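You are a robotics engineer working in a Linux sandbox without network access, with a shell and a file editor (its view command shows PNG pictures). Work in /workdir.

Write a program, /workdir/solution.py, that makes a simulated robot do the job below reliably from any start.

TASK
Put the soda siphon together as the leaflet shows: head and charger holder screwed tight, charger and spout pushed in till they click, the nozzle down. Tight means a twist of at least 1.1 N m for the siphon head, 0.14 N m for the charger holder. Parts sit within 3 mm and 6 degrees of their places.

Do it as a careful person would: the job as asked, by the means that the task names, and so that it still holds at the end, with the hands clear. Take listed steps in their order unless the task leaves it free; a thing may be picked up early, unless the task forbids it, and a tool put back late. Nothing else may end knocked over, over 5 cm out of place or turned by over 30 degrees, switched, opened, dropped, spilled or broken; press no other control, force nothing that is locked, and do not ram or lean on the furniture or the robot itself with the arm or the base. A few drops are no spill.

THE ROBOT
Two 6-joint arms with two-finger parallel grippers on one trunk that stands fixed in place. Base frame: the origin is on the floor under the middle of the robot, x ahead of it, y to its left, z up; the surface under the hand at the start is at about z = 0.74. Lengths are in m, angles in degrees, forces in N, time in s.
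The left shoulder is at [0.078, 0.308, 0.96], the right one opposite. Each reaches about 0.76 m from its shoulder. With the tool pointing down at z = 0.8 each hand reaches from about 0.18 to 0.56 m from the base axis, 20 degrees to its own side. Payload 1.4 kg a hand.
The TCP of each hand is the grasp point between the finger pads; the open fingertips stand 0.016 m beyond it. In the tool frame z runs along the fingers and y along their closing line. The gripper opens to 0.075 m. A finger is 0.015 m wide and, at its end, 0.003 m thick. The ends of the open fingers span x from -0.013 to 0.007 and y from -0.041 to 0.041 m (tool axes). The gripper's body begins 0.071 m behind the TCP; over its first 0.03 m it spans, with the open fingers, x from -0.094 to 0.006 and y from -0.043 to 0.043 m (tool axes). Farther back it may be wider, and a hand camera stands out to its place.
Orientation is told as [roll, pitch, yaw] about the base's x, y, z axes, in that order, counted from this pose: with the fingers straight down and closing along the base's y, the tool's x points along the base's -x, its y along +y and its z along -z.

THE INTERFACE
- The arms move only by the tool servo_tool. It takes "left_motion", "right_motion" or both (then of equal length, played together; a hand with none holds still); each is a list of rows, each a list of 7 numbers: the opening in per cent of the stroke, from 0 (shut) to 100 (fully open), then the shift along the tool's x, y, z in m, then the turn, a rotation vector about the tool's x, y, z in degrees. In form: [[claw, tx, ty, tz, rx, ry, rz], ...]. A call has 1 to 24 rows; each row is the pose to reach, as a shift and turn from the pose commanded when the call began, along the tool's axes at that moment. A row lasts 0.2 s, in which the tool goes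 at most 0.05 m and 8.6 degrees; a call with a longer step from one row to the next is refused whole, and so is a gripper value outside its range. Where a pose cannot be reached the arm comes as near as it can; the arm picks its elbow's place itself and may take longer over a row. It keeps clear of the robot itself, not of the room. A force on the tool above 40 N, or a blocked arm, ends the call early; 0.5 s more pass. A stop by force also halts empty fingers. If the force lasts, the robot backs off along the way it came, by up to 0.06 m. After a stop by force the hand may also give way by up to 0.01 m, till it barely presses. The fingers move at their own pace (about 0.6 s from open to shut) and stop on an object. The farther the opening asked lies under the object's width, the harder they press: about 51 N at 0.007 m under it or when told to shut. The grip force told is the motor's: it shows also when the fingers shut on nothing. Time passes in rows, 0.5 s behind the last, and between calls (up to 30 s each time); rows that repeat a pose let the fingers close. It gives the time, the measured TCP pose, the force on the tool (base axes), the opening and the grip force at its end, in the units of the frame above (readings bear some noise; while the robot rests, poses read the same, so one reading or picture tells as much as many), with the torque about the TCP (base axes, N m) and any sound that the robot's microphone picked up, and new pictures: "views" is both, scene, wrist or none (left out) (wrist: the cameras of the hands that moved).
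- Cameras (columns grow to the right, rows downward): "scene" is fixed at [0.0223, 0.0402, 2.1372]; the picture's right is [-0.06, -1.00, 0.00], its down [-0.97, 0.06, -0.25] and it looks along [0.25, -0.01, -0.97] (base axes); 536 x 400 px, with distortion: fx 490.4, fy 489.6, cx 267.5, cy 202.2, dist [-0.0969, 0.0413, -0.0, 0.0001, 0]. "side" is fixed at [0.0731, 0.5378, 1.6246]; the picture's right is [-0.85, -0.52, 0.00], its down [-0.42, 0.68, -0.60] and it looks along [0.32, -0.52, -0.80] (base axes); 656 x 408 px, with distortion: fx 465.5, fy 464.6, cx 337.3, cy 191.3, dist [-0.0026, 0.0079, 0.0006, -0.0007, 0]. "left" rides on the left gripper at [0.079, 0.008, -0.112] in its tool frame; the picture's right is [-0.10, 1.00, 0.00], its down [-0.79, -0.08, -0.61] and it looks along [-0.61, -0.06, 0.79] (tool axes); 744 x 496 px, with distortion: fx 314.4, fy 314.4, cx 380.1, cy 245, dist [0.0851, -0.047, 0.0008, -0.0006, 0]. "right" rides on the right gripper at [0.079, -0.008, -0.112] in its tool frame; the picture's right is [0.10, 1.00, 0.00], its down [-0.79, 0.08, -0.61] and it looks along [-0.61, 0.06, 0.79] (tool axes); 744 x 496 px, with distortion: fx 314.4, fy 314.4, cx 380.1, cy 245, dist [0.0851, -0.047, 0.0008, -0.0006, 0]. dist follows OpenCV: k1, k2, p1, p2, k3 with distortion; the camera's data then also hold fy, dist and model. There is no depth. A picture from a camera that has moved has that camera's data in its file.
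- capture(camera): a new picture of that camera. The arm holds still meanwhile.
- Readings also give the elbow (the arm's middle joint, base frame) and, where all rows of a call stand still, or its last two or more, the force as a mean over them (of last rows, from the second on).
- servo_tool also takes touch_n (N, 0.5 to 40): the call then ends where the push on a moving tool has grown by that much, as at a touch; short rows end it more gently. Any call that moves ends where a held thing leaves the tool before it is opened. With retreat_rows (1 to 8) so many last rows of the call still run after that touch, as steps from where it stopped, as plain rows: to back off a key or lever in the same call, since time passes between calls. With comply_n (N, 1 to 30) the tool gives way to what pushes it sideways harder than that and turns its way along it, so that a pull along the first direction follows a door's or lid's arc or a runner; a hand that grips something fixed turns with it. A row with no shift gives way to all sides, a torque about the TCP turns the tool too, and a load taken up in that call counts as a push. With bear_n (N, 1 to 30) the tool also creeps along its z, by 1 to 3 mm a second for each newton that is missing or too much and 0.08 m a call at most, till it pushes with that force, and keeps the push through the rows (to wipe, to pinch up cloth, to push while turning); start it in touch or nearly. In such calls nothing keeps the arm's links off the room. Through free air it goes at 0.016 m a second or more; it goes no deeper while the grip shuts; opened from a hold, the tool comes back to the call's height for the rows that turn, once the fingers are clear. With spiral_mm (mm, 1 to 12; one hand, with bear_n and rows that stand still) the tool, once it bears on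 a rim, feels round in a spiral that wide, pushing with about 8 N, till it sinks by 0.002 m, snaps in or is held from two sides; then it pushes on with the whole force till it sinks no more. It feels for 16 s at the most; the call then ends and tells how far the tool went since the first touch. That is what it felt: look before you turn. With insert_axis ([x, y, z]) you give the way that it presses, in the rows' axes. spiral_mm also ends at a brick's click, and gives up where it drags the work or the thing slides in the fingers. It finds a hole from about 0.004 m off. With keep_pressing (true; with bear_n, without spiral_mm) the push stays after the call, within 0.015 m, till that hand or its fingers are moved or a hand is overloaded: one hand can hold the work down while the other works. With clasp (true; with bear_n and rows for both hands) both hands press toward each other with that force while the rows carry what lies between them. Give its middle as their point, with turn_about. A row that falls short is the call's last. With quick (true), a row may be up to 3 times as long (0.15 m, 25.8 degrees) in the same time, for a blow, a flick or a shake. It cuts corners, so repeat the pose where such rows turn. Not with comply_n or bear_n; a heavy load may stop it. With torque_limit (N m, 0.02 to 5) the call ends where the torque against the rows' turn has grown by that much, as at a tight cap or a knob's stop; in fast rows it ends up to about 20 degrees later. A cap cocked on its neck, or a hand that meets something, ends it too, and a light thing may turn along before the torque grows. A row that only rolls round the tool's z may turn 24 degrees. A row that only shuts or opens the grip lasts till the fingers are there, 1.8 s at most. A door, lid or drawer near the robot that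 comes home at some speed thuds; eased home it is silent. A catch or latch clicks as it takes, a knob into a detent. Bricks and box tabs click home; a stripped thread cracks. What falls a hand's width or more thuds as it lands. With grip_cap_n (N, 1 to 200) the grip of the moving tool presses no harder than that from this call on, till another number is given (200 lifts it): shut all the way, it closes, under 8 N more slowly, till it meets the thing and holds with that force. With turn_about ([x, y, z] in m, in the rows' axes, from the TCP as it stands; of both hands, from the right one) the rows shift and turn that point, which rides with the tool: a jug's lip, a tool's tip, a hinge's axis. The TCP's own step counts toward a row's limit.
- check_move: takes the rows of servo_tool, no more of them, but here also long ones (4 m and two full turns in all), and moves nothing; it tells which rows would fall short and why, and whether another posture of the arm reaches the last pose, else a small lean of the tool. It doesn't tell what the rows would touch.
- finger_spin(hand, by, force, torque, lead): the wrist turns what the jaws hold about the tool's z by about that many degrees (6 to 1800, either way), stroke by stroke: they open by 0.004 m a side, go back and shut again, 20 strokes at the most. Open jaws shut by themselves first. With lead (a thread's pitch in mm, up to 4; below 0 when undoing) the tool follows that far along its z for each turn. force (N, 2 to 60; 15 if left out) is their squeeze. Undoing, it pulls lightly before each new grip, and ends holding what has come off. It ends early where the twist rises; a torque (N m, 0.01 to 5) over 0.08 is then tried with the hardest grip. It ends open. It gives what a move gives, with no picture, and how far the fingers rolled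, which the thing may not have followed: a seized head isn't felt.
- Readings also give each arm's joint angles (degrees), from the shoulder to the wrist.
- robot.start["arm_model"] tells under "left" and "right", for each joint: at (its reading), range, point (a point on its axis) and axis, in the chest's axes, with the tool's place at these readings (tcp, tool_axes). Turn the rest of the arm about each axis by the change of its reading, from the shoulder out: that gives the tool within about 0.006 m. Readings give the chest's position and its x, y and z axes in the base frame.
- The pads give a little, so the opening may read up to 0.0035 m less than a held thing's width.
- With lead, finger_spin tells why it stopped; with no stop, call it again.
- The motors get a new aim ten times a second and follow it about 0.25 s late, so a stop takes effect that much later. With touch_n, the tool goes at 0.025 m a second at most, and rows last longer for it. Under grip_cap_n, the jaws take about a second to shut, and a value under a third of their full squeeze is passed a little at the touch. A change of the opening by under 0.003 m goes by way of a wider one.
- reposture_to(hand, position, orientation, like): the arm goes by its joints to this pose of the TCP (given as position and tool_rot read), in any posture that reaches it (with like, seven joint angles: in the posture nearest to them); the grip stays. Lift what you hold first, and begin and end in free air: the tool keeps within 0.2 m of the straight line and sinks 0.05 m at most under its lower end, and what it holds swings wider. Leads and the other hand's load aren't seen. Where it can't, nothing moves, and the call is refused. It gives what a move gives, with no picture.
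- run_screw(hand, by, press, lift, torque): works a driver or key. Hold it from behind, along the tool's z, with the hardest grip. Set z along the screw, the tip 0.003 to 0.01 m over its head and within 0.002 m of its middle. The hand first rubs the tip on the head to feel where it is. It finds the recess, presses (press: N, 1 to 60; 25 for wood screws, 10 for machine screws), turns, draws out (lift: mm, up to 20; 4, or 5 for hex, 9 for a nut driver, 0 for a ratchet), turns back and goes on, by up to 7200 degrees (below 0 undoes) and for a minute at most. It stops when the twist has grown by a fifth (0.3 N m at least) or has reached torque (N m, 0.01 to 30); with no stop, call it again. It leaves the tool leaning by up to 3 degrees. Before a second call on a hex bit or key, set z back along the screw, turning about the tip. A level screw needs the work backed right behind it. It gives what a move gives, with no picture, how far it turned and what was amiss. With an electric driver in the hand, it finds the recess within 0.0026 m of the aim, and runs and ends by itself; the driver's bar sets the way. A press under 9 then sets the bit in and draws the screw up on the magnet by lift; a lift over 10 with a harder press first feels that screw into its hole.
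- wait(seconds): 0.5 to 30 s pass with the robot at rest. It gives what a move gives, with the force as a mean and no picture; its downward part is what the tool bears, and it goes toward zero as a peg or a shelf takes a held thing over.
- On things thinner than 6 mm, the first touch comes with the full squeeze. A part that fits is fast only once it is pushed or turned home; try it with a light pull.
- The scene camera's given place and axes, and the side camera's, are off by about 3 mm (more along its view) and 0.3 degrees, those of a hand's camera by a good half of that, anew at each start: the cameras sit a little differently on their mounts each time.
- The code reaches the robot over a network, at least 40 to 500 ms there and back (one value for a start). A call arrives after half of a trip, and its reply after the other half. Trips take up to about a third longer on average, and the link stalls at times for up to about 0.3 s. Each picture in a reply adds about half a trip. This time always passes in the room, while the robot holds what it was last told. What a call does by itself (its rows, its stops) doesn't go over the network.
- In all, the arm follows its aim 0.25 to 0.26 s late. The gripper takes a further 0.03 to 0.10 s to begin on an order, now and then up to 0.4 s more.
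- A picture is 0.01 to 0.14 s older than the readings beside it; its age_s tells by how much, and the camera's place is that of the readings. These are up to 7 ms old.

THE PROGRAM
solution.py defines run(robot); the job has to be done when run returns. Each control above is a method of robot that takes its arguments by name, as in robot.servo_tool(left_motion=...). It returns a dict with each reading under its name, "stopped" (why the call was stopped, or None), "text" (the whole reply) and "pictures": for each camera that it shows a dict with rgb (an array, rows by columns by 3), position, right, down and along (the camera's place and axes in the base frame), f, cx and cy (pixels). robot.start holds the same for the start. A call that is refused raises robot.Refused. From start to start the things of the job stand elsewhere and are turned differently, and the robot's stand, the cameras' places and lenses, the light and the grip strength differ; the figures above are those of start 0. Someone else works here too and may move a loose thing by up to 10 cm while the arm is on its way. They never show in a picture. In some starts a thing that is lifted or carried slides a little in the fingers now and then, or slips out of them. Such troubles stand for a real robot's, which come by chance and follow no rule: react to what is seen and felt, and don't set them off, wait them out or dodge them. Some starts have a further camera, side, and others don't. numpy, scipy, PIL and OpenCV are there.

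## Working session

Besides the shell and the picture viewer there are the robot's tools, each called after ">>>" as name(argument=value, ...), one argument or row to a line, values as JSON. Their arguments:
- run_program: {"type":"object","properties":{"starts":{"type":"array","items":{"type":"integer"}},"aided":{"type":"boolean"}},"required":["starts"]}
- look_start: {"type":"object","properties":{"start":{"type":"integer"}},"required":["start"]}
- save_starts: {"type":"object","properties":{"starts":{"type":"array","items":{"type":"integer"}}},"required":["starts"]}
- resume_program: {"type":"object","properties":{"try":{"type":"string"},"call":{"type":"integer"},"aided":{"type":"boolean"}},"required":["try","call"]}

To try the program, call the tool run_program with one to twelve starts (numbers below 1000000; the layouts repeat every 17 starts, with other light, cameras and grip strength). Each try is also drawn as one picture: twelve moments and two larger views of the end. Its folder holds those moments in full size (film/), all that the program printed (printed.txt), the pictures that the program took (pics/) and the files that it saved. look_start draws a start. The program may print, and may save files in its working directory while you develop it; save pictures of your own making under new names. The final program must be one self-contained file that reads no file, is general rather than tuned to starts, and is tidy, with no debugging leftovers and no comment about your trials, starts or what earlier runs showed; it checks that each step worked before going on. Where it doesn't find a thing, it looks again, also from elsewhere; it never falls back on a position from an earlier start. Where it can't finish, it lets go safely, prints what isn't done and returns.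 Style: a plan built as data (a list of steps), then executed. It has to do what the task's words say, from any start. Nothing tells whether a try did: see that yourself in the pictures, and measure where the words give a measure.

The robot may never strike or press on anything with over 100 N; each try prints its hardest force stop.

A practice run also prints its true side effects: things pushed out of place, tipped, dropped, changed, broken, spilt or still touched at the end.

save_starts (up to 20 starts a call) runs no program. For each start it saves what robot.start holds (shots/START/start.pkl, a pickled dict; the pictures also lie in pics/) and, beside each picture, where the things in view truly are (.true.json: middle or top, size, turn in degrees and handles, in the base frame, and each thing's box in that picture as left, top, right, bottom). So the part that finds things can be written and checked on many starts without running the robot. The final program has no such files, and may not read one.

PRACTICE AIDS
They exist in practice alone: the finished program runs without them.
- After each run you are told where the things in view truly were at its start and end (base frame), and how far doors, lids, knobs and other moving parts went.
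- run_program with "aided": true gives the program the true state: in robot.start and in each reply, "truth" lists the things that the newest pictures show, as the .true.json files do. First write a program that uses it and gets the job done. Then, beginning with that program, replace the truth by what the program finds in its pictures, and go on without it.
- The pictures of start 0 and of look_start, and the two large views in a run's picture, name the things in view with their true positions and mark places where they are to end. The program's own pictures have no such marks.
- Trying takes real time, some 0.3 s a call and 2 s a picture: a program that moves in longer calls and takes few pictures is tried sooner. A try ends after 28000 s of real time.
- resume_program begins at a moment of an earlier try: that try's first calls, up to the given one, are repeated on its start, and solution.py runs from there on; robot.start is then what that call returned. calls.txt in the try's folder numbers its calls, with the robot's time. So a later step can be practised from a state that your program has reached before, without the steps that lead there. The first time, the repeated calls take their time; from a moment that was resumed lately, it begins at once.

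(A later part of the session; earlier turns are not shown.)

>>> run_program(
  starts=[112,113,114,115,116,117,118,119,120,121,122,123],
)

```text
start 112: the program ran to its end; ended at 1096 s after 606 calls; force stops 0; side effects: none; picture: runs/046_start112/film.png
truly, at the start (base frame, m): siphon foot middle [0.361, 0.085, 0.751], turned 22.0 degrees; siphon bottle middle [0.492, 0.141, 0.822], turned 92.0 degrees; neck sleeve middle [0.396, 0.19, 0.768], turned -155.0 degrees; riser tube middle [0.495, 0.039, 0.75], turned -43.0 degrees; head gasket middle [0.44, 0.304, 0.743], turned 43.0 degrees; siphon head middle [0.47, -0.118, 0.774], turned -6.0 degrees; siphon spout middle [0.362, -0.187, 0.778], turned -63.0 degrees; soda charger middle [0.443, -0.287, 0.772], turned -155.0 degrees; charger holder middle [0.531, -0.214, 0.777], turned 125.0 degrees; drying block middle [0.337, -0.143, 0.76], turned -63.0 degrees; leaflet middle [0.641, 0.037, 0.873], turned -90.0 degrees; garnish tin middle [0.245, -0.49, 0.752], turned -90.0 degrees; gold strainer lid middle [0.365, 0.53, 0.764], turned -90.0 degrees
truly, at the end (base frame, m): siphon foot middle [0.336, -0.006, 0.751], turned 61.0 degrees; siphon bottle middle [0.335, -0.007, 0.827], turned 85.0 degrees; neck sleeve middle [0.336, -0.008, 0.888], turned 110.0 degrees; riser tube middle [0.335, -0.008, 0.851], turned 103.0 degrees; head gasket middle [0.336, -0.008, 0.924], turned -177.0 degrees; siphon head middle [0.359, -0.004, 0.932], turned -27.0 degrees; siphon spout middle [0.313, -0.051, 0.933], turned -27.0 degrees; soda charger middle [0.382, -0.031, 0.977], turned 166.0 degrees; charger holder middle [0.382, -0.031, 0.977], turned 81.0 degrees; garnish tin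 middle [0.245, -0.49, 0.752], turned -90.0 degrees; gold strainer lid middle [0.365, 0.53, 0.764], turned -90.0 degrees; drying block middle [0.338, -0.143, 0.76], turned -63.0 degrees; ice block middle [0.26, 0.57, 0.757], turned -96.0 degrees; syrup flask middle [0.315, -0.576, 0.751], turned -93.0 degrees; gin flask middle [0.175, -0.574, 0.751], turned -86.0 degrees; ice dish middle [0.26, 0.6, 0.744], turned -90.0 degrees
truly, parts that move: blue pizza box inner wall turns from 90 (shut) to 0 (open) degrees: 0 at the start, 0 to 0 on the way, 0 at the end; blue pizza box wall top turns from 90 (shut) to 0 (open) degrees: -0 at the start, -0 to -0 on the way, -0 at the end
The siphon is put together.

start 113: the program ran to its end; ended at 1218 s after 627 calls; force stops 0; side effects: none; picture: runs/046_start113/film.png
truly, at the start (base frame, m): siphon foot middle [0.22, -0.098, 0.751], turned 108.0 degrees; siphon bottle middle [0.213, 0.127, 0.822], turned 163.0 degrees; neck sleeve middle [0.325, -0.073, 0.768], turned 138.0 degrees; riser tube middle [0.433, -0.106, 0.75], turned -30.0 degrees; head gasket middle [0.342, 0.176, 0.743], turned -55.0 degrees; siphon head middle [0.418, -0.339, 0.774], turned 25.0 degrees; siphon spout middle [0.224, -0.312, 0.778], turned -110.0 degrees; soda charger middle [0.327, -0.368, 0.772], turned 6.0 degrees; charger holder middle [0.263, -0.464, 0.777], turned -57.0 degrees; gold strainer lid middle [0.315, 0.38, 0.764], turned -90.0 degrees; gold shaker tin middle [0.315, 0.485, 0.795], turned -90.0 degrees; gold shaker cap middle [0.41, 0.38, 0.751], turned -90.0 degrees; ice block middle [0.21, 0.42, 0.757], turned -96.0 degrees; ice dish middle [0.21, 0.45, 0.744], turned -90.0 degrees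; ice block middle [0.21, 0.48, 0.757], turned -82.0 degrees; drying block middle [0.24, -0.264, 0.76], turned -110.0 degrees
truly, at the end (base frame, m): siphon foot middle [0.238, -0.097, 0.751], turned 89.0 degrees; siphon bottle middle [0.238, -0.098, 0.827], turned 21.0 degrees; neck sleeve middle [0.238, -0.098, 0.888], turned -67.0 degrees; riser tube middle [0.238, -0.098, 0.851], turned 113.0 degrees; head gasket middle [0.238, -0.098, 0.924], turned 141.0 degrees; siphon head middle [0.262, -0.1, 0.932], turned -38.0 degrees; siphon spout middle [0.208, -0.137, 0.933], turned -38.0 degrees; soda charger middle [0.279, -0.13, 0.977], turned -67.0 degrees; charger holder middle [0.279, -0.13, 0.977], turned -46.0 degrees; drying block middle [0.249, -0.274, 0.76], turned -122.0 degrees; gold strainer lid middle [0.315, 0.38, 0.764], turned -90.0 degrees; ice block middle [0.21, 0.42, 0.757], turned -96.0 degrees; gold shaker tin middle [0.315, 0.485, 0.795], turned -90.0 degrees; ice block middle [0.21, 0.48, 0.757], turned -82.0 degrees; ice dish middle [0.21, 0.45, 0.744], turned -90.0 degrees; gold shaker cap middle [0.41, 0.38, 0.751], turned -90.0 degrees
truly, parts that move: blue pizza box inner wall turns from 90 (shut) to 0 (open) degrees: 0 at the start, 0 to 0 on the way, 0 at the end; blue pizza box wall top turns from 90 (shut) to 0 (open) degrees: -0 at the start, -0 to -0 on the way, -0 at the end
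Trouble: the head has slipped out of the fingers.
Trouble: the head is not where it was.
Trouble: the head does not sit in its place.
Trouble: the head is not where it was.
Trouble: the spout jams in its block.
Trouble: the charger misses its place.
The siphon is put together.

start 114: the program ran to its end; ended at 1151 s after 621 calls; force stops 0; side effects: none; picture: runs/046_start114/film.png
truly, at the start (base frame, m): siphon foot middle [0.367, 0.061, 0.751], turned 56.0 degrees; siphon bottle middle [0.322, 0.281, 0.822], turned 61.0 degrees; neck sleeve middle [0.414, 0.174, 0.768], turned 79.0 degrees; riser tube middle [0.22, -0.171, 0.75], turned 12.0 degrees; head gasket middle [0.206, 0.267, 0.743], turned 169.0 degrees; siphon head middle [0.405, -0.139, 0.774], turned 59.0 degrees; siphon spout middle [0.284, -0.182, 0.778], turned -92.0 degrees; soda charger middle [0.253, 0.006, 0.772], turned -38.0 degrees; charger holder middle [0.302, -0.309, 0.777], turned 121.0 degrees; drying block middle [0.283, -0.132, 0.76], turned -92.0 degrees; leaflet middle [0.594, 0.03, 0.873], turned -90.0 degrees; gold strainer lid middle [0.315, 0.53, 0.764], turned -90.0 degrees; gold shaker cap middle [0.41, 0.53, 0.751], turned -90.0 degrees
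truly, at the end (base frame, m): siphon foot middle [0.338, -0.018, 0.751], turned 117.0 degrees; siphon bottle middle [0.337, -0.019, 0.827], turned 144.0 degrees; neck sleeve middle [0.338, -0.019, 0.888], turned -54.0 degrees; siphon head middle [0.361, -0.016, 0.932], turned -26.0 degrees; siphon spout middle [0.316, -0.063, 0.933], turned -26.0 degrees; charger holder middle [0.384, -0.041, 0.977], turned 121.0 degrees; garnish tin middle [0.195, -0.49, 0.752], turned -90.0 degrees; gold strainer lid middle [0.315, 0.53, 0.764], turned -90.0 degrees; drying block middle [0.284, -0.133, 0.76], turned -91.0 degrees; syrup flask middle [0.266, -0.575, 0.751], turned -93.0 degrees; ice block middle [0.21, 0.57, 0.757], turned -96.0 degrees; gold shaker cap middle [0.41, 0.53, 0.751], turned -90.0 degrees; gin flask middle [0.126, -0.574, 0.751], turned -86.0 degrees; gold shaker tin middle [0.315, 0.635, 0.795], turned -90.0 degrees; ice dish middle [0.21, 0.6, 0.744], turned -90.0 degrees; ice block middle [0.21, 0.63, 0.757], turned -82.0 degrees
truly, parts that move: blue pizza box inner wall turns from 90 (shut) to 0 (open) degrees: 0 at the start, 0 to 0 on the way, 0 at the end; blue pizza box wall top turns from 90 (shut) to 0 (open) degrees: -0 at the start, -0 to -0 on the way, -0 at the end
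Trouble: the sleeve is not where it was.
The siphon is put together.

start 115: the program ran to its end; ended at 1194 s after 571 calls; force stops 0; side effects: none; picture: runs/046_start115/film.png
truly, at the start (base frame, m): siphon foot middle [0.273, -0.053, 0.751], turned -178.0 degrees; siphon bottle middle [0.332, 0.1, 0.822], turned -17.0 degrees; neck sleeve middle [0.254, 0.093, 0.768], turned 16.0 degrees; riser tube middle [0.422, -0.013, 0.75], turned 7.0 degrees; head gasket middle [0.427, -0.11, 0.743], turned 165.0 degrees; siphon head middle [0.417, -0.4, 0.774], turned -160.0 degrees; siphon spout middle [0.327, -0.285, 0.778], turned -63.0 degrees; soda charger middle [0.2, -0.3, 0.772], turned -37.0 degrees; charger holder middle [0.185, -0.235, 0.777], turned -86.0 degrees; gold strainer lid middle [0.315, 0.43, 0.764], turned -90.0 degrees; gold shaker tin middle [0.315, 0.535, 0.795], turned -90.0 degrees; gold shaker cap middle [0.41, 0.43, 0.751], turned -90.0 degrees; ice block middle [0.21, 0.47, 0.757], turned -96.0 degrees; drying block middle [0.302, -0.241, 0.76], turned -63.0 degrees; ice dish middle [0.21, 0.5, 0.744], turned -90.0 degrees; ice block middle [0.21, 0.53, 0.757], turned -82.0 degrees
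truly, at the end (base frame, m): siphon foot middle [0.3, -0.058, 0.751], turned 121.0 degrees; siphon bottle middle [0.299, -0.059, 0.827], turned -43.0 degrees; neck sleeve middle [0.299, -0.059, 0.888], turned -6.0 degrees; riser tube middle [0.299, -0.059, 0.851], turned -162.0 degrees; head gasket middle [0.299, -0.059, 0.924], turned -12.0 degrees; siphon head middle [0.323, -0.057, 0.932], turned -30.0 degrees; siphon spout middle [0.275, -0.101, 0.933], turned -30.0 degrees; soda charger middle [0.344, -0.085, 0.977], turned -62.0 degrees; charger holder middle [0.344, -0.085, 0.977], turned -173.0 degrees; gold strainer lid middle [0.315, 0.43, 0.764], turned -90.0 degrees; drying block middle [0.305, -0.243, 0.76], turned -65.0 degrees; ice block middle [0.21, 0.47, 0.757], turned -96.0 degrees; gold shaker tin middle [0.315, 0.535, 0.795], turned -90.0 degrees; ice dish middle [0.21, 0.5, 0.744], turned -90.0 degrees; gold shaker cap middle [0.41, 0.43, 0.751], turned -90.0 degrees; ice block middle [0.21, 0.53, 0.757], turned -82.0 degrees
Trouble: the gasket is not where it was.
The siphon is put together.

start 116: the program ran to its end; ended at 1091 s after 597 calls; force stops 0; side effects: none; picture: runs/046_start116/film.png
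truly, at the start (base frame, m): siphon foot middle [0.413, 0.052, 0.751], turned -97.0 degrees; siphon bottle middle [0.494, 0.183, 0.822], turned -94.0 degrees; neck sleeve middle [0.309, -0.025, 0.768], turned -124.0 degrees; riser tube middle [0.522, -0.021, 0.75], turned -19.0 degrees; head gasket middle [0.41, 0.251, 0.743], turned -179.0 degrees; siphon head middle [0.471, -0.222, 0.774], turned -165.0 degrees; siphon spout middle [0.343, -0.271, 0.778], turned -100.0 degrees; soda charger middle [0.456, -0.413, 0.772], turned -63.0 degrees; charger holder middle [0.387, -0.339, 0.777], turned 84.0 degrees; drying block middle [0.349, -0.221, 0.76], turned -100.0 degrees; leaflet middle [0.695, -0.094, 0.873], turned -90.0 degrees; gold strainer lid middle [0.415, 0.43, 0.764], turned -90.0 degrees; garnish tin middle [0.295, -0.59, 0.752], turned -90.0 degrees; ice block middle [0.31, 0.47, 0.757], turned -96.0 degrees; gold shaker cap middle [0.51, 0.43, 0.751], turned -90.0 degrees
truly, at the end (base frame, m): siphon foot middle [0.311, -0.051, 0.751], turned -174.0 degrees; siphon bottle middle [0.311, -0.052, 0.827], turned -67.0 degrees; neck sleeve middle [0.31, -0.052, 0.888], turned 55.0 degrees; riser tube middle [0.31, -0.052, 0.851], turned -81.0 degrees; head gasket middle [0.31, -0.052, 0.924], turned -51.0 degrees; siphon head middle [0.334, -0.049, 0.932], turned -28.0 degrees; siphon spout middle [0.288, -0.095, 0.933], turned -28.0 degrees; soda charger middle [0.357, -0.077, 0.977], turned -134.0 degrees; charger holder middle [0.357, -0.076, 0.977], turned -173.0 degrees; ice block middle [0.31, 0.47, 0.757], turned -96.0 degrees; drying block middle [0.35, -0.222, 0.76], turned -99.0 degrees; gold strainer lid middle [0.415, 0.43, 0.764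], turned -90.0 degrees; ice dish middle [0.31, 0.5, 0.744], turned -90.0 degrees; ice block middle [0.31, 0.53, 0.757], turned -82.0 degrees; gold shaker tin middle [0.415, 0.535, 0.795], turned -90.0 degrees; garnish tin middle [0.295, -0.59, 0.752], turned -90.0 degrees
truly, parts that move: blue pizza box inner wall turns from 90 (shut) to 0 (open) degrees: 0 at the start, 0 to 0 on the way, 0 at the end; blue pizza box left front ear turns from 90 (shut) to 0 (open) degrees: -0 at the start, -0 to -0 on the way, -0 at the end
The siphon is put together.

start 117: the program ran to its end; ended at 1158 s after 618 calls; force stops 0; side effects: none; picture: runs/046_start117/film.png
truly, at the start (base frame, m): siphon foot middle [0.397, 0.108, 0.751], turned 67.0 degrees; siphon bottle middle [0.283, 0.077, 0.822], turned -76.0 degrees; neck sleeve middle [0.202, 0.062, 0.768], turned -29.0 degrees; riser tube middle [0.358, -0.043, 0.75], turned 71.0 degrees; head gasket middle [0.208, 0.166, 0.743], turned 58.0 degrees; siphon head middle [0.439, -0.217, 0.774], turned 170.0 degrees; siphon spout middle [0.292, -0.22, 0.778], turned -90.0 degrees; soda charger middle [0.253, -0.28, 0.772], turned 77.0 degrees; charger holder middle [0.238, -0.006, 0.777], turned 72.0 degrees; drying block middle [0.29, -0.17, 0.76], turned -90.0 degrees; leaflet middle [0.583, 0.104, 0.873], turned -90.0 degrees; gold strainer lid middle [0.315, 0.53, 0.764], turned -90.0 degrees; gold shaker cap middle [0.41, 0.53, 0.751], turned -90.0 degrees
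truly, at the end (base frame, m): siphon foot middle [0.329, -0.026, 0.751], turned 93.0 degrees; siphon bottle middle [0.328, -0.026, 0.827], turned -84.0 degrees; neck sleeve middle [0.329, -0.026, 0.888], turned -25.0 degrees; riser tube middle [0.328, -0.026, 0.851], turned -174.0 degrees; head gasket middle [0.328, -0.026, 0.924], turned -41.0 degrees; siphon head middle [0.352, -0.025, 0.932], turned -31.0 degrees; siphon spout middle [0.303, -0.069, 0.933], turned -31.0 degrees; soda charger middle [0.373, -0.053, 0.977], turned 47.0 degrees; charger holder middle [0.373, -0.053, 0.977], turned 49.0 degrees; garnish tin middle [0.195, -0.49, 0.752], turned -90.0 degrees; drying block middle [0.293, -0.171, 0.76], turned -88.0 degrees; ice block middle [0.21, 0.57, 0.757], turned -96.0 degrees; syrup flask middle [0.265, -0.576, 0.751], turned -93.0 degrees; gold shaker cap middle [0.41, 0.53, 0.751], turned -90.0 degrees; ice dish middle [0.21, 0.6, 0.744], turned -90.0 degrees; gin flask middle [0.125, -0.574, 0.751], turned -86.0 degrees
truly, parts that move: blue pizza box inner wall turns from 90 (shut) to 0 (open) degrees: 0 at the start, 0 to 0 on the way, 0 at the end; blue pizza box wall top turns from 90 (shut) to 0 (open) degrees: -0 at the start, -0 to -0 on the way, -0 at the end
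Trouble: the bottle has slipped out of the fingers.
The siphon is put together.

start 118: the program ran to its end; ended at 1080 s after 567 calls; force stops 0; side effects: none; picture: runs/046_start118/film.png
truly, at the start (base frame, m): siphon foot middle [0.343, 0.187, 0.751], turned 98.0 degrees; siphon bottle middle [0.389, -0.168, 0.822], turned 79.0 degrees; neck sleeve middle [0.39, -0.078, 0.768], turned 82.0 degrees; riser tube middle [0.494, 0.001, 0.75], turned 6.0 degrees; head gasket middle [0.334, -0.069, 0.743], turned -165.0 degrees; siphon head middle [0.458, -0.316, 0.774], turned -115.0 degrees; siphon spout middle [0.355, -0.356, 0.778], turned -90.0 degrees; soda charger middle [0.298, -0.162, 0.772], turned 167.0 degrees; charger holder middle [0.561, -0.336, 0.777], turned 120.0 degrees; drying block middle [0.353, -0.306, 0.76], turned -90.0 degrees; leaflet middle [0.644, -0.07, 0.873], turned -90.0 degrees; gold strainer lid middle [0.365, 0.43, 0.764], turned -90.0 degrees
truly, at the end (base frame, m): siphon foot middle [0.28, -0.054, 0.751], turned 151.0 degrees; siphon bottle middle [0.28, -0.055, 0.827], turned 70.0 degrees; neck sleeve middle [0.28, -0.055, 0.888], turned -74.0 degrees; riser tube middle [0.28, -0.055, 0.851], turned 145.0 degrees; head gasket middle [0.28, -0.055, 0.924], turned -34.0 degrees; siphon head middle [0.304, -0.052, 0.932], turned -28.0 degrees; siphon spout middle [0.256, -0.098, 0.933], turned -28.0 degrees; soda charger middle [0.325, -0.08, 0.977], turned 93.0 degrees; charger holder middle [0.325, -0.079, 0.977], turned 121.0 degrees; drying block middle [0.354, -0.307, 0.76], turned -90.0 degrees; ice block middle [0.26, 0.47, 0.757], turned -96.0 degrees; gold strainer lid middle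 [0.365, 0.43, 0.764], turned -90.0 degrees; ice dish middle [0.26, 0.5, 0.744], turned -90.0 degrees; gold shaker tin middle [0.365, 0.535, 0.795], turned -90.0 degrees; ice block middle [0.26, 0.53, 0.757], turned -82.0 degrees; gold shaker cap middle [0.46, 0.43, 0.751], turned -90.0 degrees
truly, parts that move: blue pizza box inner wall turns from 90 (shut) to 0 (open) degrees: 0 at the start, 0 to 0 on the way, 0 at the end
The siphon is put together.

start 119: the program ran to its end; ended at 1197 s after 561 calls; force stops 0; side effects: none; picture: runs/046_start119/film.png
truly, at the start (base frame, m): siphon foot middle [0.489, -0.088, 0.751], turned 30.0 degrees; siphon bottle middle [0.423, 0.121, 0.822], turned 33.0 degrees; neck sleeve middle [0.487, 0.026, 0.768], turned -180.0 degrees; riser tube middle [0.552, 0.033, 0.75], turned -172.0 degrees; head gasket middle [0.537, 0.142, 0.743], turned 130.0 degrees; siphon head middle [0.352, -0.027, 0.774], turned 160.0 degrees; siphon spout middle [0.319, -0.327, 0.778], turned -104.0 degrees; soda charger middle [0.485, -0.351, 0.772], turned 150.0 degrees; charger holder middle [0.517, -0.209, 0.777], turned -31.0 degrees; drying block middle [0.329, -0.278, 0.76], turned -104.0 degrees; ice block middle [0.31, 0.47, 0.757], turned -96.0 degrees; ice block middle [0.31, 0.53, 0.757], turned -82.0 degrees; ice dish middle [0.31, 0.5, 0.744], turned -90.0 degrees; gold strainer lid middle [0.415, 0.43, 0.764], turned -90.0 degrees; gold shaker tin middle [0.415, 0.535, 0.795], turned -90.0 degrees; gold shaker cap middle [0.51, 0.43, 0.751], turned -90.0 degrees
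truly, at the end (base frame, m): siphon foot middle [0.311, -0.126, 0.751], turned -148.0 degrees; siphon bottle middle [0.31, -0.126, 0.827], turned -55.0 degrees; neck sleeve middle [0.309, -0.126, 0.888], turned -85.0 degrees; riser tube middle [0.31, -0.126, 0.851], turned 15.0 degrees; head gasket middle [0.31, -0.126, 0.924], turned 101.0 degrees; siphon head middle [0.334, -0.127, 0.932], turned -35.0 degrees; siphon spout middle [0.282, -0.167, 0.933], turned -35.0 degrees; soda charger middle [0.353, -0.156, 0.977], turned 67.0 degrees; charger holder middle [0.353, -0.156, 0.977], turned -129.0 degrees; drying block middle [0.33, -0.279, 0.76], turned -103.0 degrees; gold strainer lid middle [0.415, 0.43, 0.764], turned -90.0 degrees; gold shaker tin middle [0.415, 0.535, 0.795], turned -90.0 degrees; garnish tin middle [0.295, -0.59, 0.752], turned -90.0 degrees; gold shaker cap middle [0.51, 0.43, 0.751], turned -90.0 degrees; gin flask middle [0.225, -0.674, 0.751], turned -86.0 degrees; syrup flask middle [0.365, -0.676, 0.751], turned -93.0 degrees
The siphon is put together.

start 120: the program ran to its end; ended at 1139 s after 577 calls; force stops 0; side effects: none; picture: runs/046_start120/film.png
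truly, at the start (base frame, m): siphon foot middle [0.402, 0.065, 0.751], turned -123.0 degrees; siphon bottle middle [0.341, 0.203, 0.822], turned 44.0 degrees; neck sleeve middle [0.324, -0.047, 0.768], turned 25.0 degrees; riser tube middle [0.366, -0.161, 0.827], turned 62.0 degrees; head gasket middle [0.364, 0.323, 0.743], turned 93.0 degrees; siphon head middle [0.469, -0.163, 0.774], turned 173.0 degrees; siphon spout middle [0.353, -0.231, 0.778], turned -92.0 degrees; soda charger middle [0.375, -0.046, 0.772], turned -41.0 degrees; charger holder middle [0.489, -0.279, 0.777], turned -12.0 degrees; syrup flask middle [0.315, -0.576, 0.751], turned -93.0 degrees; garnish tin middle [0.245, -0.49, 0.752], turned -90.0 degrees; gin flask middle [0.175, -0.574, 0.751], turned -86.0 degrees; blue pizza box inner wall middle [0.245, -0.684, 0.741], turned to 0.0 degrees (shut 90.0, open 0.0); blue pizza box wall top middle [0.245, -0.712, 0.741], turned to -0.0 degrees (shut 90.0, open 0.0); blue pizza box left front ear middle [0.362, -0.741, 0.741], turned to -0.0 degrees (shut 90.0, open 0.0); blue pizza box front wall middle [0.245, -0.741, 0.741], turned to -0.0 degrees (shut 90.0, open 0.0)
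truly, at the end (base frame, m): siphon foot middle [0.28, -0.044, 0.751], turned -97.0 degrees; siphon bottle middle [0.279, -0.044, 0.827], turned -99.0 degrees; neck sleeve middle [0.279, -0.044, 0.888], turned -71.0 degrees; riser tube middle [0.279, -0.044, 0.851], turned -139.0 degrees; head gasket middle [0.279, -0.044, 0.924], turned 125.0 degrees; siphon head middle [0.303, -0.044, 0.932], turned -32.0 degrees; siphon spout middle [0.253, -0.086, 0.933], turned -32.0 degrees; soda charger middle [0.323, -0.072, 0.977], turned -78.0 degrees; charger holder middle [0.323, -0.072, 0.977], turned -22.0 degrees; garnish tin middle [0.245, -0.49, 0.752], turned -90.0 degrees; drying block middle [0.353, -0.18, 0.76], turned -92.0 degrees; gold strainer lid middle [0.365, 0.53, 0.764], turned -90.0 degrees; ice block middle [0.26, 0.57, 0.757], turned -96.0 degrees; syrup flask middle [0.315, -0.576, 0.751], turned -93.0 degrees; gin flask middle [0.175, -0.574, 0.751], turned -86.0 degrees; ice dish middle [0.26, 0.6, 0.744], turned -90.0 degrees
truly, parts that move: blue pizza box inner wall turns from 90 (shut) to 0 (open) degrees: 0 at the start, 0 to 0 on the way, 0 at the end; blue pizza box wall top turns from 90 (shut) to 0 (open) degrees: -0 at the start, -0 to -0 on the way, -0 at the end; blue pizza box left front ear turns from 90 (shut) to 0 (open) degrees: -0 at the start, -0 to -0 on the way, -0 at the end; blue pizza box front wall turns from 90 (shut) to 0 (open) degrees: -0 at the start, -0 to -0 on the way, -0 at the end
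Trouble: the gasket is not where it was.
The siphon is put together.

start 121: the program ran to its end; ended at 1065 s after 569 calls; force stops 0; side effects: none; picture: runs/046_start121/film.png
truly, at the start (base frame, m): siphon foot middle [0.394, 0.05, 0.751], turned 170.0 degrees; siphon bottle middle [0.31, -0.058, 0.822], turned -79.0 degrees; neck sleeve middle [0.278, -0.142, 0.768], turned 81.0 degrees; riser tube middle [0.257, -0.264, 0.75], turned -25.0 degrees; head gasket middle [0.334, 0.186, 0.743], turned 144.0 degrees; siphon head middle [0.577, -0.432, 0.774], turned -59.0 degrees; siphon spout middle [0.447, -0.257, 0.778], turned -60.0 degrees; soda charger middle [0.433, -0.103, 0.772], turned -167.0 degrees; charger holder middle [0.365, -0.344, 0.777], turned -28.0 degrees; drying block middle [0.42, -0.215, 0.76], turned -60.0 degrees; leaflet middle [0.639, -0.12, 0.873], turned -91.0 degrees; gold strainer lid middle [0.365, 0.38, 0.764], turned -90.0 degrees; ice block middle [0.26, 0.42, 0.757], turned -96.0 degrees; gold shaker cap middle [0.46, 0.38, 0.751], turned -90.0 degrees
truly, at the end (base frame, m): siphon foot middle [0.314, -0.043, 0.751], turned 25.0 degrees; siphon bottle middle [0.313, -0.043, 0.827], turned -71.0 degrees; neck sleeve middle [0.313, -0.043, 0.888], turned -63.0 degrees; riser tube middle [0.313, -0.043, 0.851], turned -140.0 degrees; head gasket middle [0.313, -0.043, 0.924], turned -155.0 degrees; siphon head middle [0.337, -0.042, 0.932], turned -29.0 degrees; siphon spout middle [0.289, -0.086, 0.933], turned -29.0 degrees; soda charger middle [0.359, -0.069, 0.977], turned 174.0 degrees; charger holder middle [0.359, -0.069, 0.977], turned -30.0 degrees; ice block middle [0.26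, 0.42, 0.757], turned -96.0 degrees; gold strainer lid middle [0.365, 0.38, 0.764], turned -90.0 degrees; gold shaker tin middle [0.365, 0.485, 0.795], turned -90.0 degrees; ice block middle [0.26, 0.48, 0.757], turned -82.0 degrees; ice dish middle [0.26, 0.45, 0.744], turned -90.0 degrees; drying block middle [0.42, -0.215, 0.76], turned -60.0 degrees; gold shaker cap middle [0.46, 0.38, 0.751], turned -90.0 degrees
The siphon is put together.

start 122: the program ran to its end; ended at 1059 s after 565 calls; force stops 0; side effects: none; picture: runs/046_start122/film.png
truly, at the start (base frame, m): siphon foot middle [0.407, -0.029, 0.751], turned 4.0 degrees; siphon bottle middle [0.268, 0.033, 0.822], turned 55.0 degrees; neck sleeve middle [0.371, 0.107, 0.768], turned 118.0 degrees; riser tube middle [0.223, -0.098, 0.75], turned -41.0 degrees; head gasket middle [0.342, 0.198, 0.743], turned 116.0 degrees; siphon head middle [0.353, -0.268, 0.774], turned -84.0 degrees; siphon spout middle [0.238, -0.321, 0.778], turned -83.0 degrees; soda charger middle [0.441, -0.341, 0.772], turned 72.0 degrees; charger holder middle [0.441, -0.143, 0.777], turned -25.0 degrees; drying block middle [0.23, -0.272, 0.76], turned -83.0 degrees; leaflet middle [0.594, -0.07, 0.873], turned -90.0 degrees; gold strainer lid middle [0.315, 0.43, 0.764], turned -90.0 degrees; gold shaker cap middle [0.41, 0.43, 0.751], turned -90.0 degrees
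truly, at the end (base frame, m): siphon foot middle [0.347, -0.104, 0.751], turned -91.0 degrees; siphon bottle middle [0.347, -0.104, 0.827], turned 83.0 degrees; neck sleeve middle [0.347, -0.104, 0.888], turned -166.0 degrees; riser tube middle [0.347, -0.104, 0.851], turned -122.0 degrees; siphon head middle [0.37, -0.107, 0.932], turned -41.0 degrees; siphon spout middle [0.315, -0.142, 0.933], turned -41.0 degrees; soda charger middle [0.386, -0.139, 0.977], turned 20.0 degrees; charger holder middle [0.386, -0.138, 0.977], turned -40.0 degrees; drying block middle [0.231, -0.272, 0.76], turned -82.0 degrees; gold shaker tin middle [0.315, 0.535, 0.795], turned -90.0 degrees; gold shaker cap middle [0.41, 0.43, 0.751], turned -90.0 degrees; garnish tin middle [0.195, -0.59, 0.752], turned -90.0 degrees; syrup flask middle [0.265, -0.676, 0.751], turned -93.0 degrees; gin flask middle [0.125, -0.674, 0.751], turned -86.0 degrees
Trouble: the gasket is not where it was.
The siphon is put together.

start 123: the program ran to its end; ended at 1238 s after 601 calls; force stops 0; side effects: none; picture: runs/046_start123/film.png
truly, at the start (base frame, m): siphon foot middle [0.364, -0.025, 0.751], turned -167.0 degrees; siphon bottle middle [0.482, 0.119, 0.822], turned 11.0 degrees; neck sleeve middle [0.265, -0.057, 0.768], turned 164.0 degrees; riser tube middle [0.513, -0.473, 0.75], turned -177.0 degrees; head gasket middle [0.276, 0.126, 0.743], turned -23.0 degrees; siphon head middle [0.46, -0.204, 0.774], turned -73.0 degrees; siphon spout middle [0.351, -0.302, 0.778], turned -90.0 degrees; soda charger middle [0.347, -0.11, 0.772], turned 10.0 degrees; charger holder middle [0.232, -0.269, 0.777], turned -88.0 degrees; drying block middle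 [0.349, -0.252, 0.76], turned -90.0 degrees; garnish tin middle [0.245, -0.64, 0.752], turned -90.0 degrees; leaflet middle [0.644, -0.12, 0.873], turned -90.0 degrees; gold strainer lid middle [0.365, 0.38, 0.764], turned -90.0 degrees; ice block middle [0.26, 0.42, 0.757], turned -96.0 degrees; gold shaker cap middle [0.46, 0.38, 0.751], turned -90.0 degrees; syrup flask middle [0.315, -0.726, 0.751], turned -93.0 degrees
truly, at the end (base frame, m): siphon foot middle [0.267, -0.05, 0.751], turned 174.0 degrees; siphon bottle middle [0.266, -0.049, 0.827], turned -28.0 degrees; neck sleeve middle [0.266, -0.05, 0.888], turned -58.0 degrees; riser tube middle [0.266, -0.05, 0.851], turned 124.0 degrees; head gasket middle [0.266, -0.05, 0.924], turned -57.0 degrees; siphon head middle [0.29, -0.05, 0.932], turned -34.0 degrees; siphon spout middle [0.239, -0.09, 0.933], turned -34.0 degrees; soda charger middle [0.31, -0.079, 0.977], turned 156.0 degrees; charger holder middle [0.309, -0.079, 0.977], turned -120.0 degrees; ice block middle [0.26, 0.42, 0.757], turned -96.0 degrees; gold strainer lid middle [0.365, 0.38, 0.764], turned -90.0 degrees; ice block middle [0.26, 0.48, 0.757], turned -82.0 degrees; ice dish middle [0.26, 0.45, 0.744], turned -90.0 degrees; drying block middle [0.349, -0.252, 0.76], turned -90.0 degrees; gold shaker tin middle [0.365, 0.485, 0.795], turned -90.0 degrees; gold shaker cap middle [0.46, 0.38, 0.751], turned -90.0 degrees
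Trouble: the foot is not where it was.
The siphon is put together.
```

View /workdir/runs/046_start113/film.png

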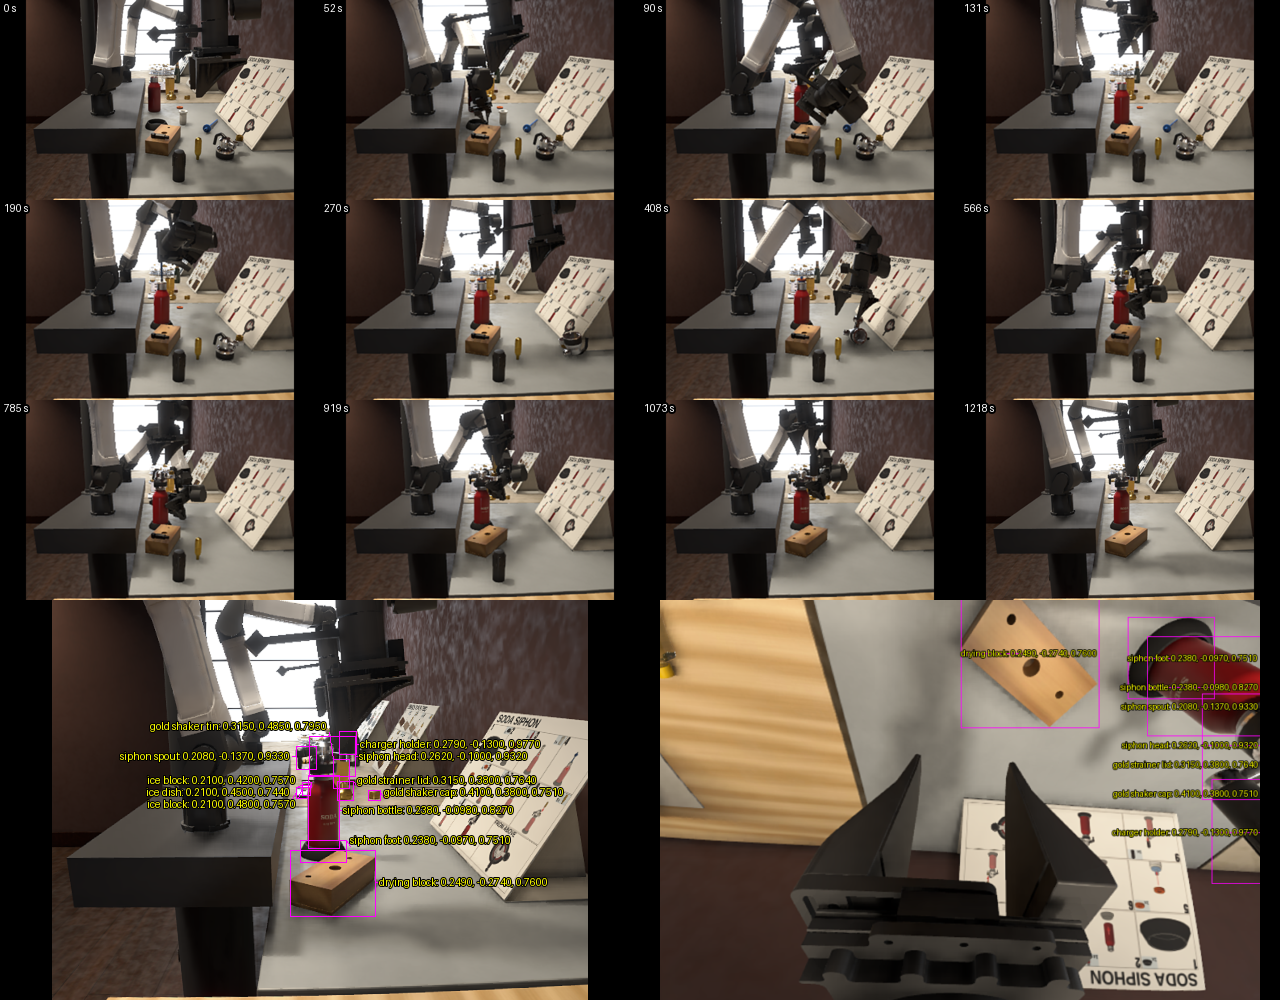

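View /workdir/runs/046_start114/film.png

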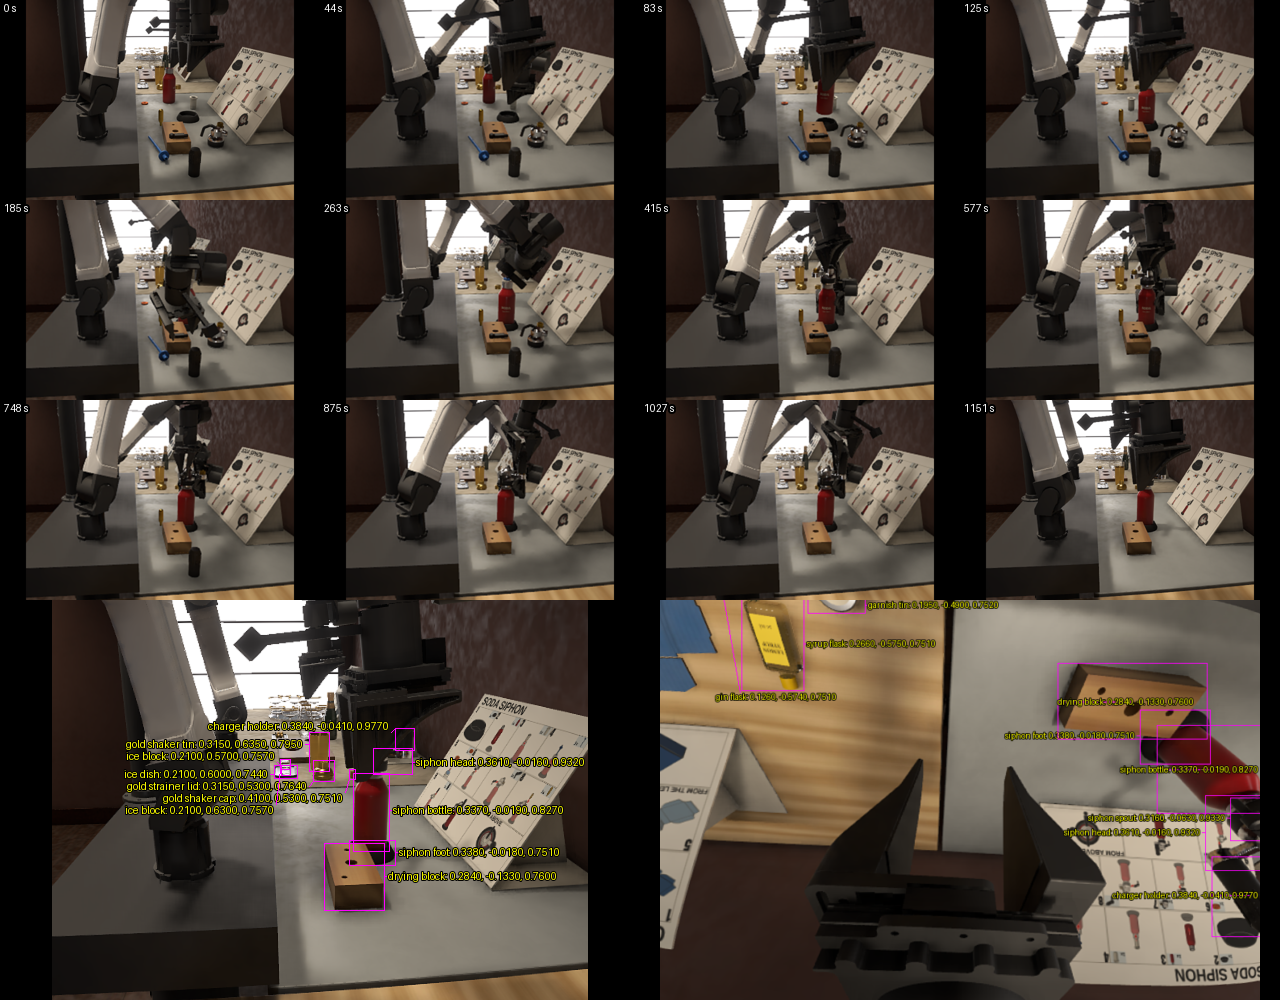

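```bash
cd /workdir; sed -n 108,113p src/i_plan.py; for d in runs/043_*; do echo $d $(awk '/== step 7/,/== step 8/' $d/log.txt | grep WIND | tail -1 | grep -o "twist [0-9.]*") $(grep "WIND holder" $d/log.txt | tail -1| grep -o "twist [0-9.]*"); done; ls runs/046_start113/pics | grep -c png; grep -c . runs/046_start113/calls.txt; cmp solution.py bak/solution_final2.py
```

```text
}
THREADS = {
    "head": Thread(Grip((0, 0, 46.5), 36, 4, (10, 5, 15, 20), yaws=(90,), flips=(0,)), BODY, 3, 8.6, 0.3, 1.3, 1.5, 4),
    "holder": Thread(Grip((0, 0, 50), 30.2, 10, (10, 15, 20, 25), flips=(0,)), COLLAR, 2, 5.5, 0.1, 0.25, 0.38, 2),
}
SPINS = spins(np.arange(0, 360, 15))
runs/043_start206 twist 1.43 twist 0.64
runs/043_start207 twist 1.47
runs/043_start208 twist 1.30
runs/043_start209 twist 1.55 twist 0.41
runs/043_start210 twist 1.42 twist 0.27
runs/043_start211 twist 1.54 twist 0.48
runs/043_start212 twist 1.59
runs/043_start213 twist 1.35 twist 0.48
runs/043_start214 twist 1.66 twist 0.38
runs/043_start216 twist 1.30 twist 0.52
runs/043_start217 twist 1.31 twist 0.42
runs/043_start218 twist 1.46 twist 0.28
188
627
```

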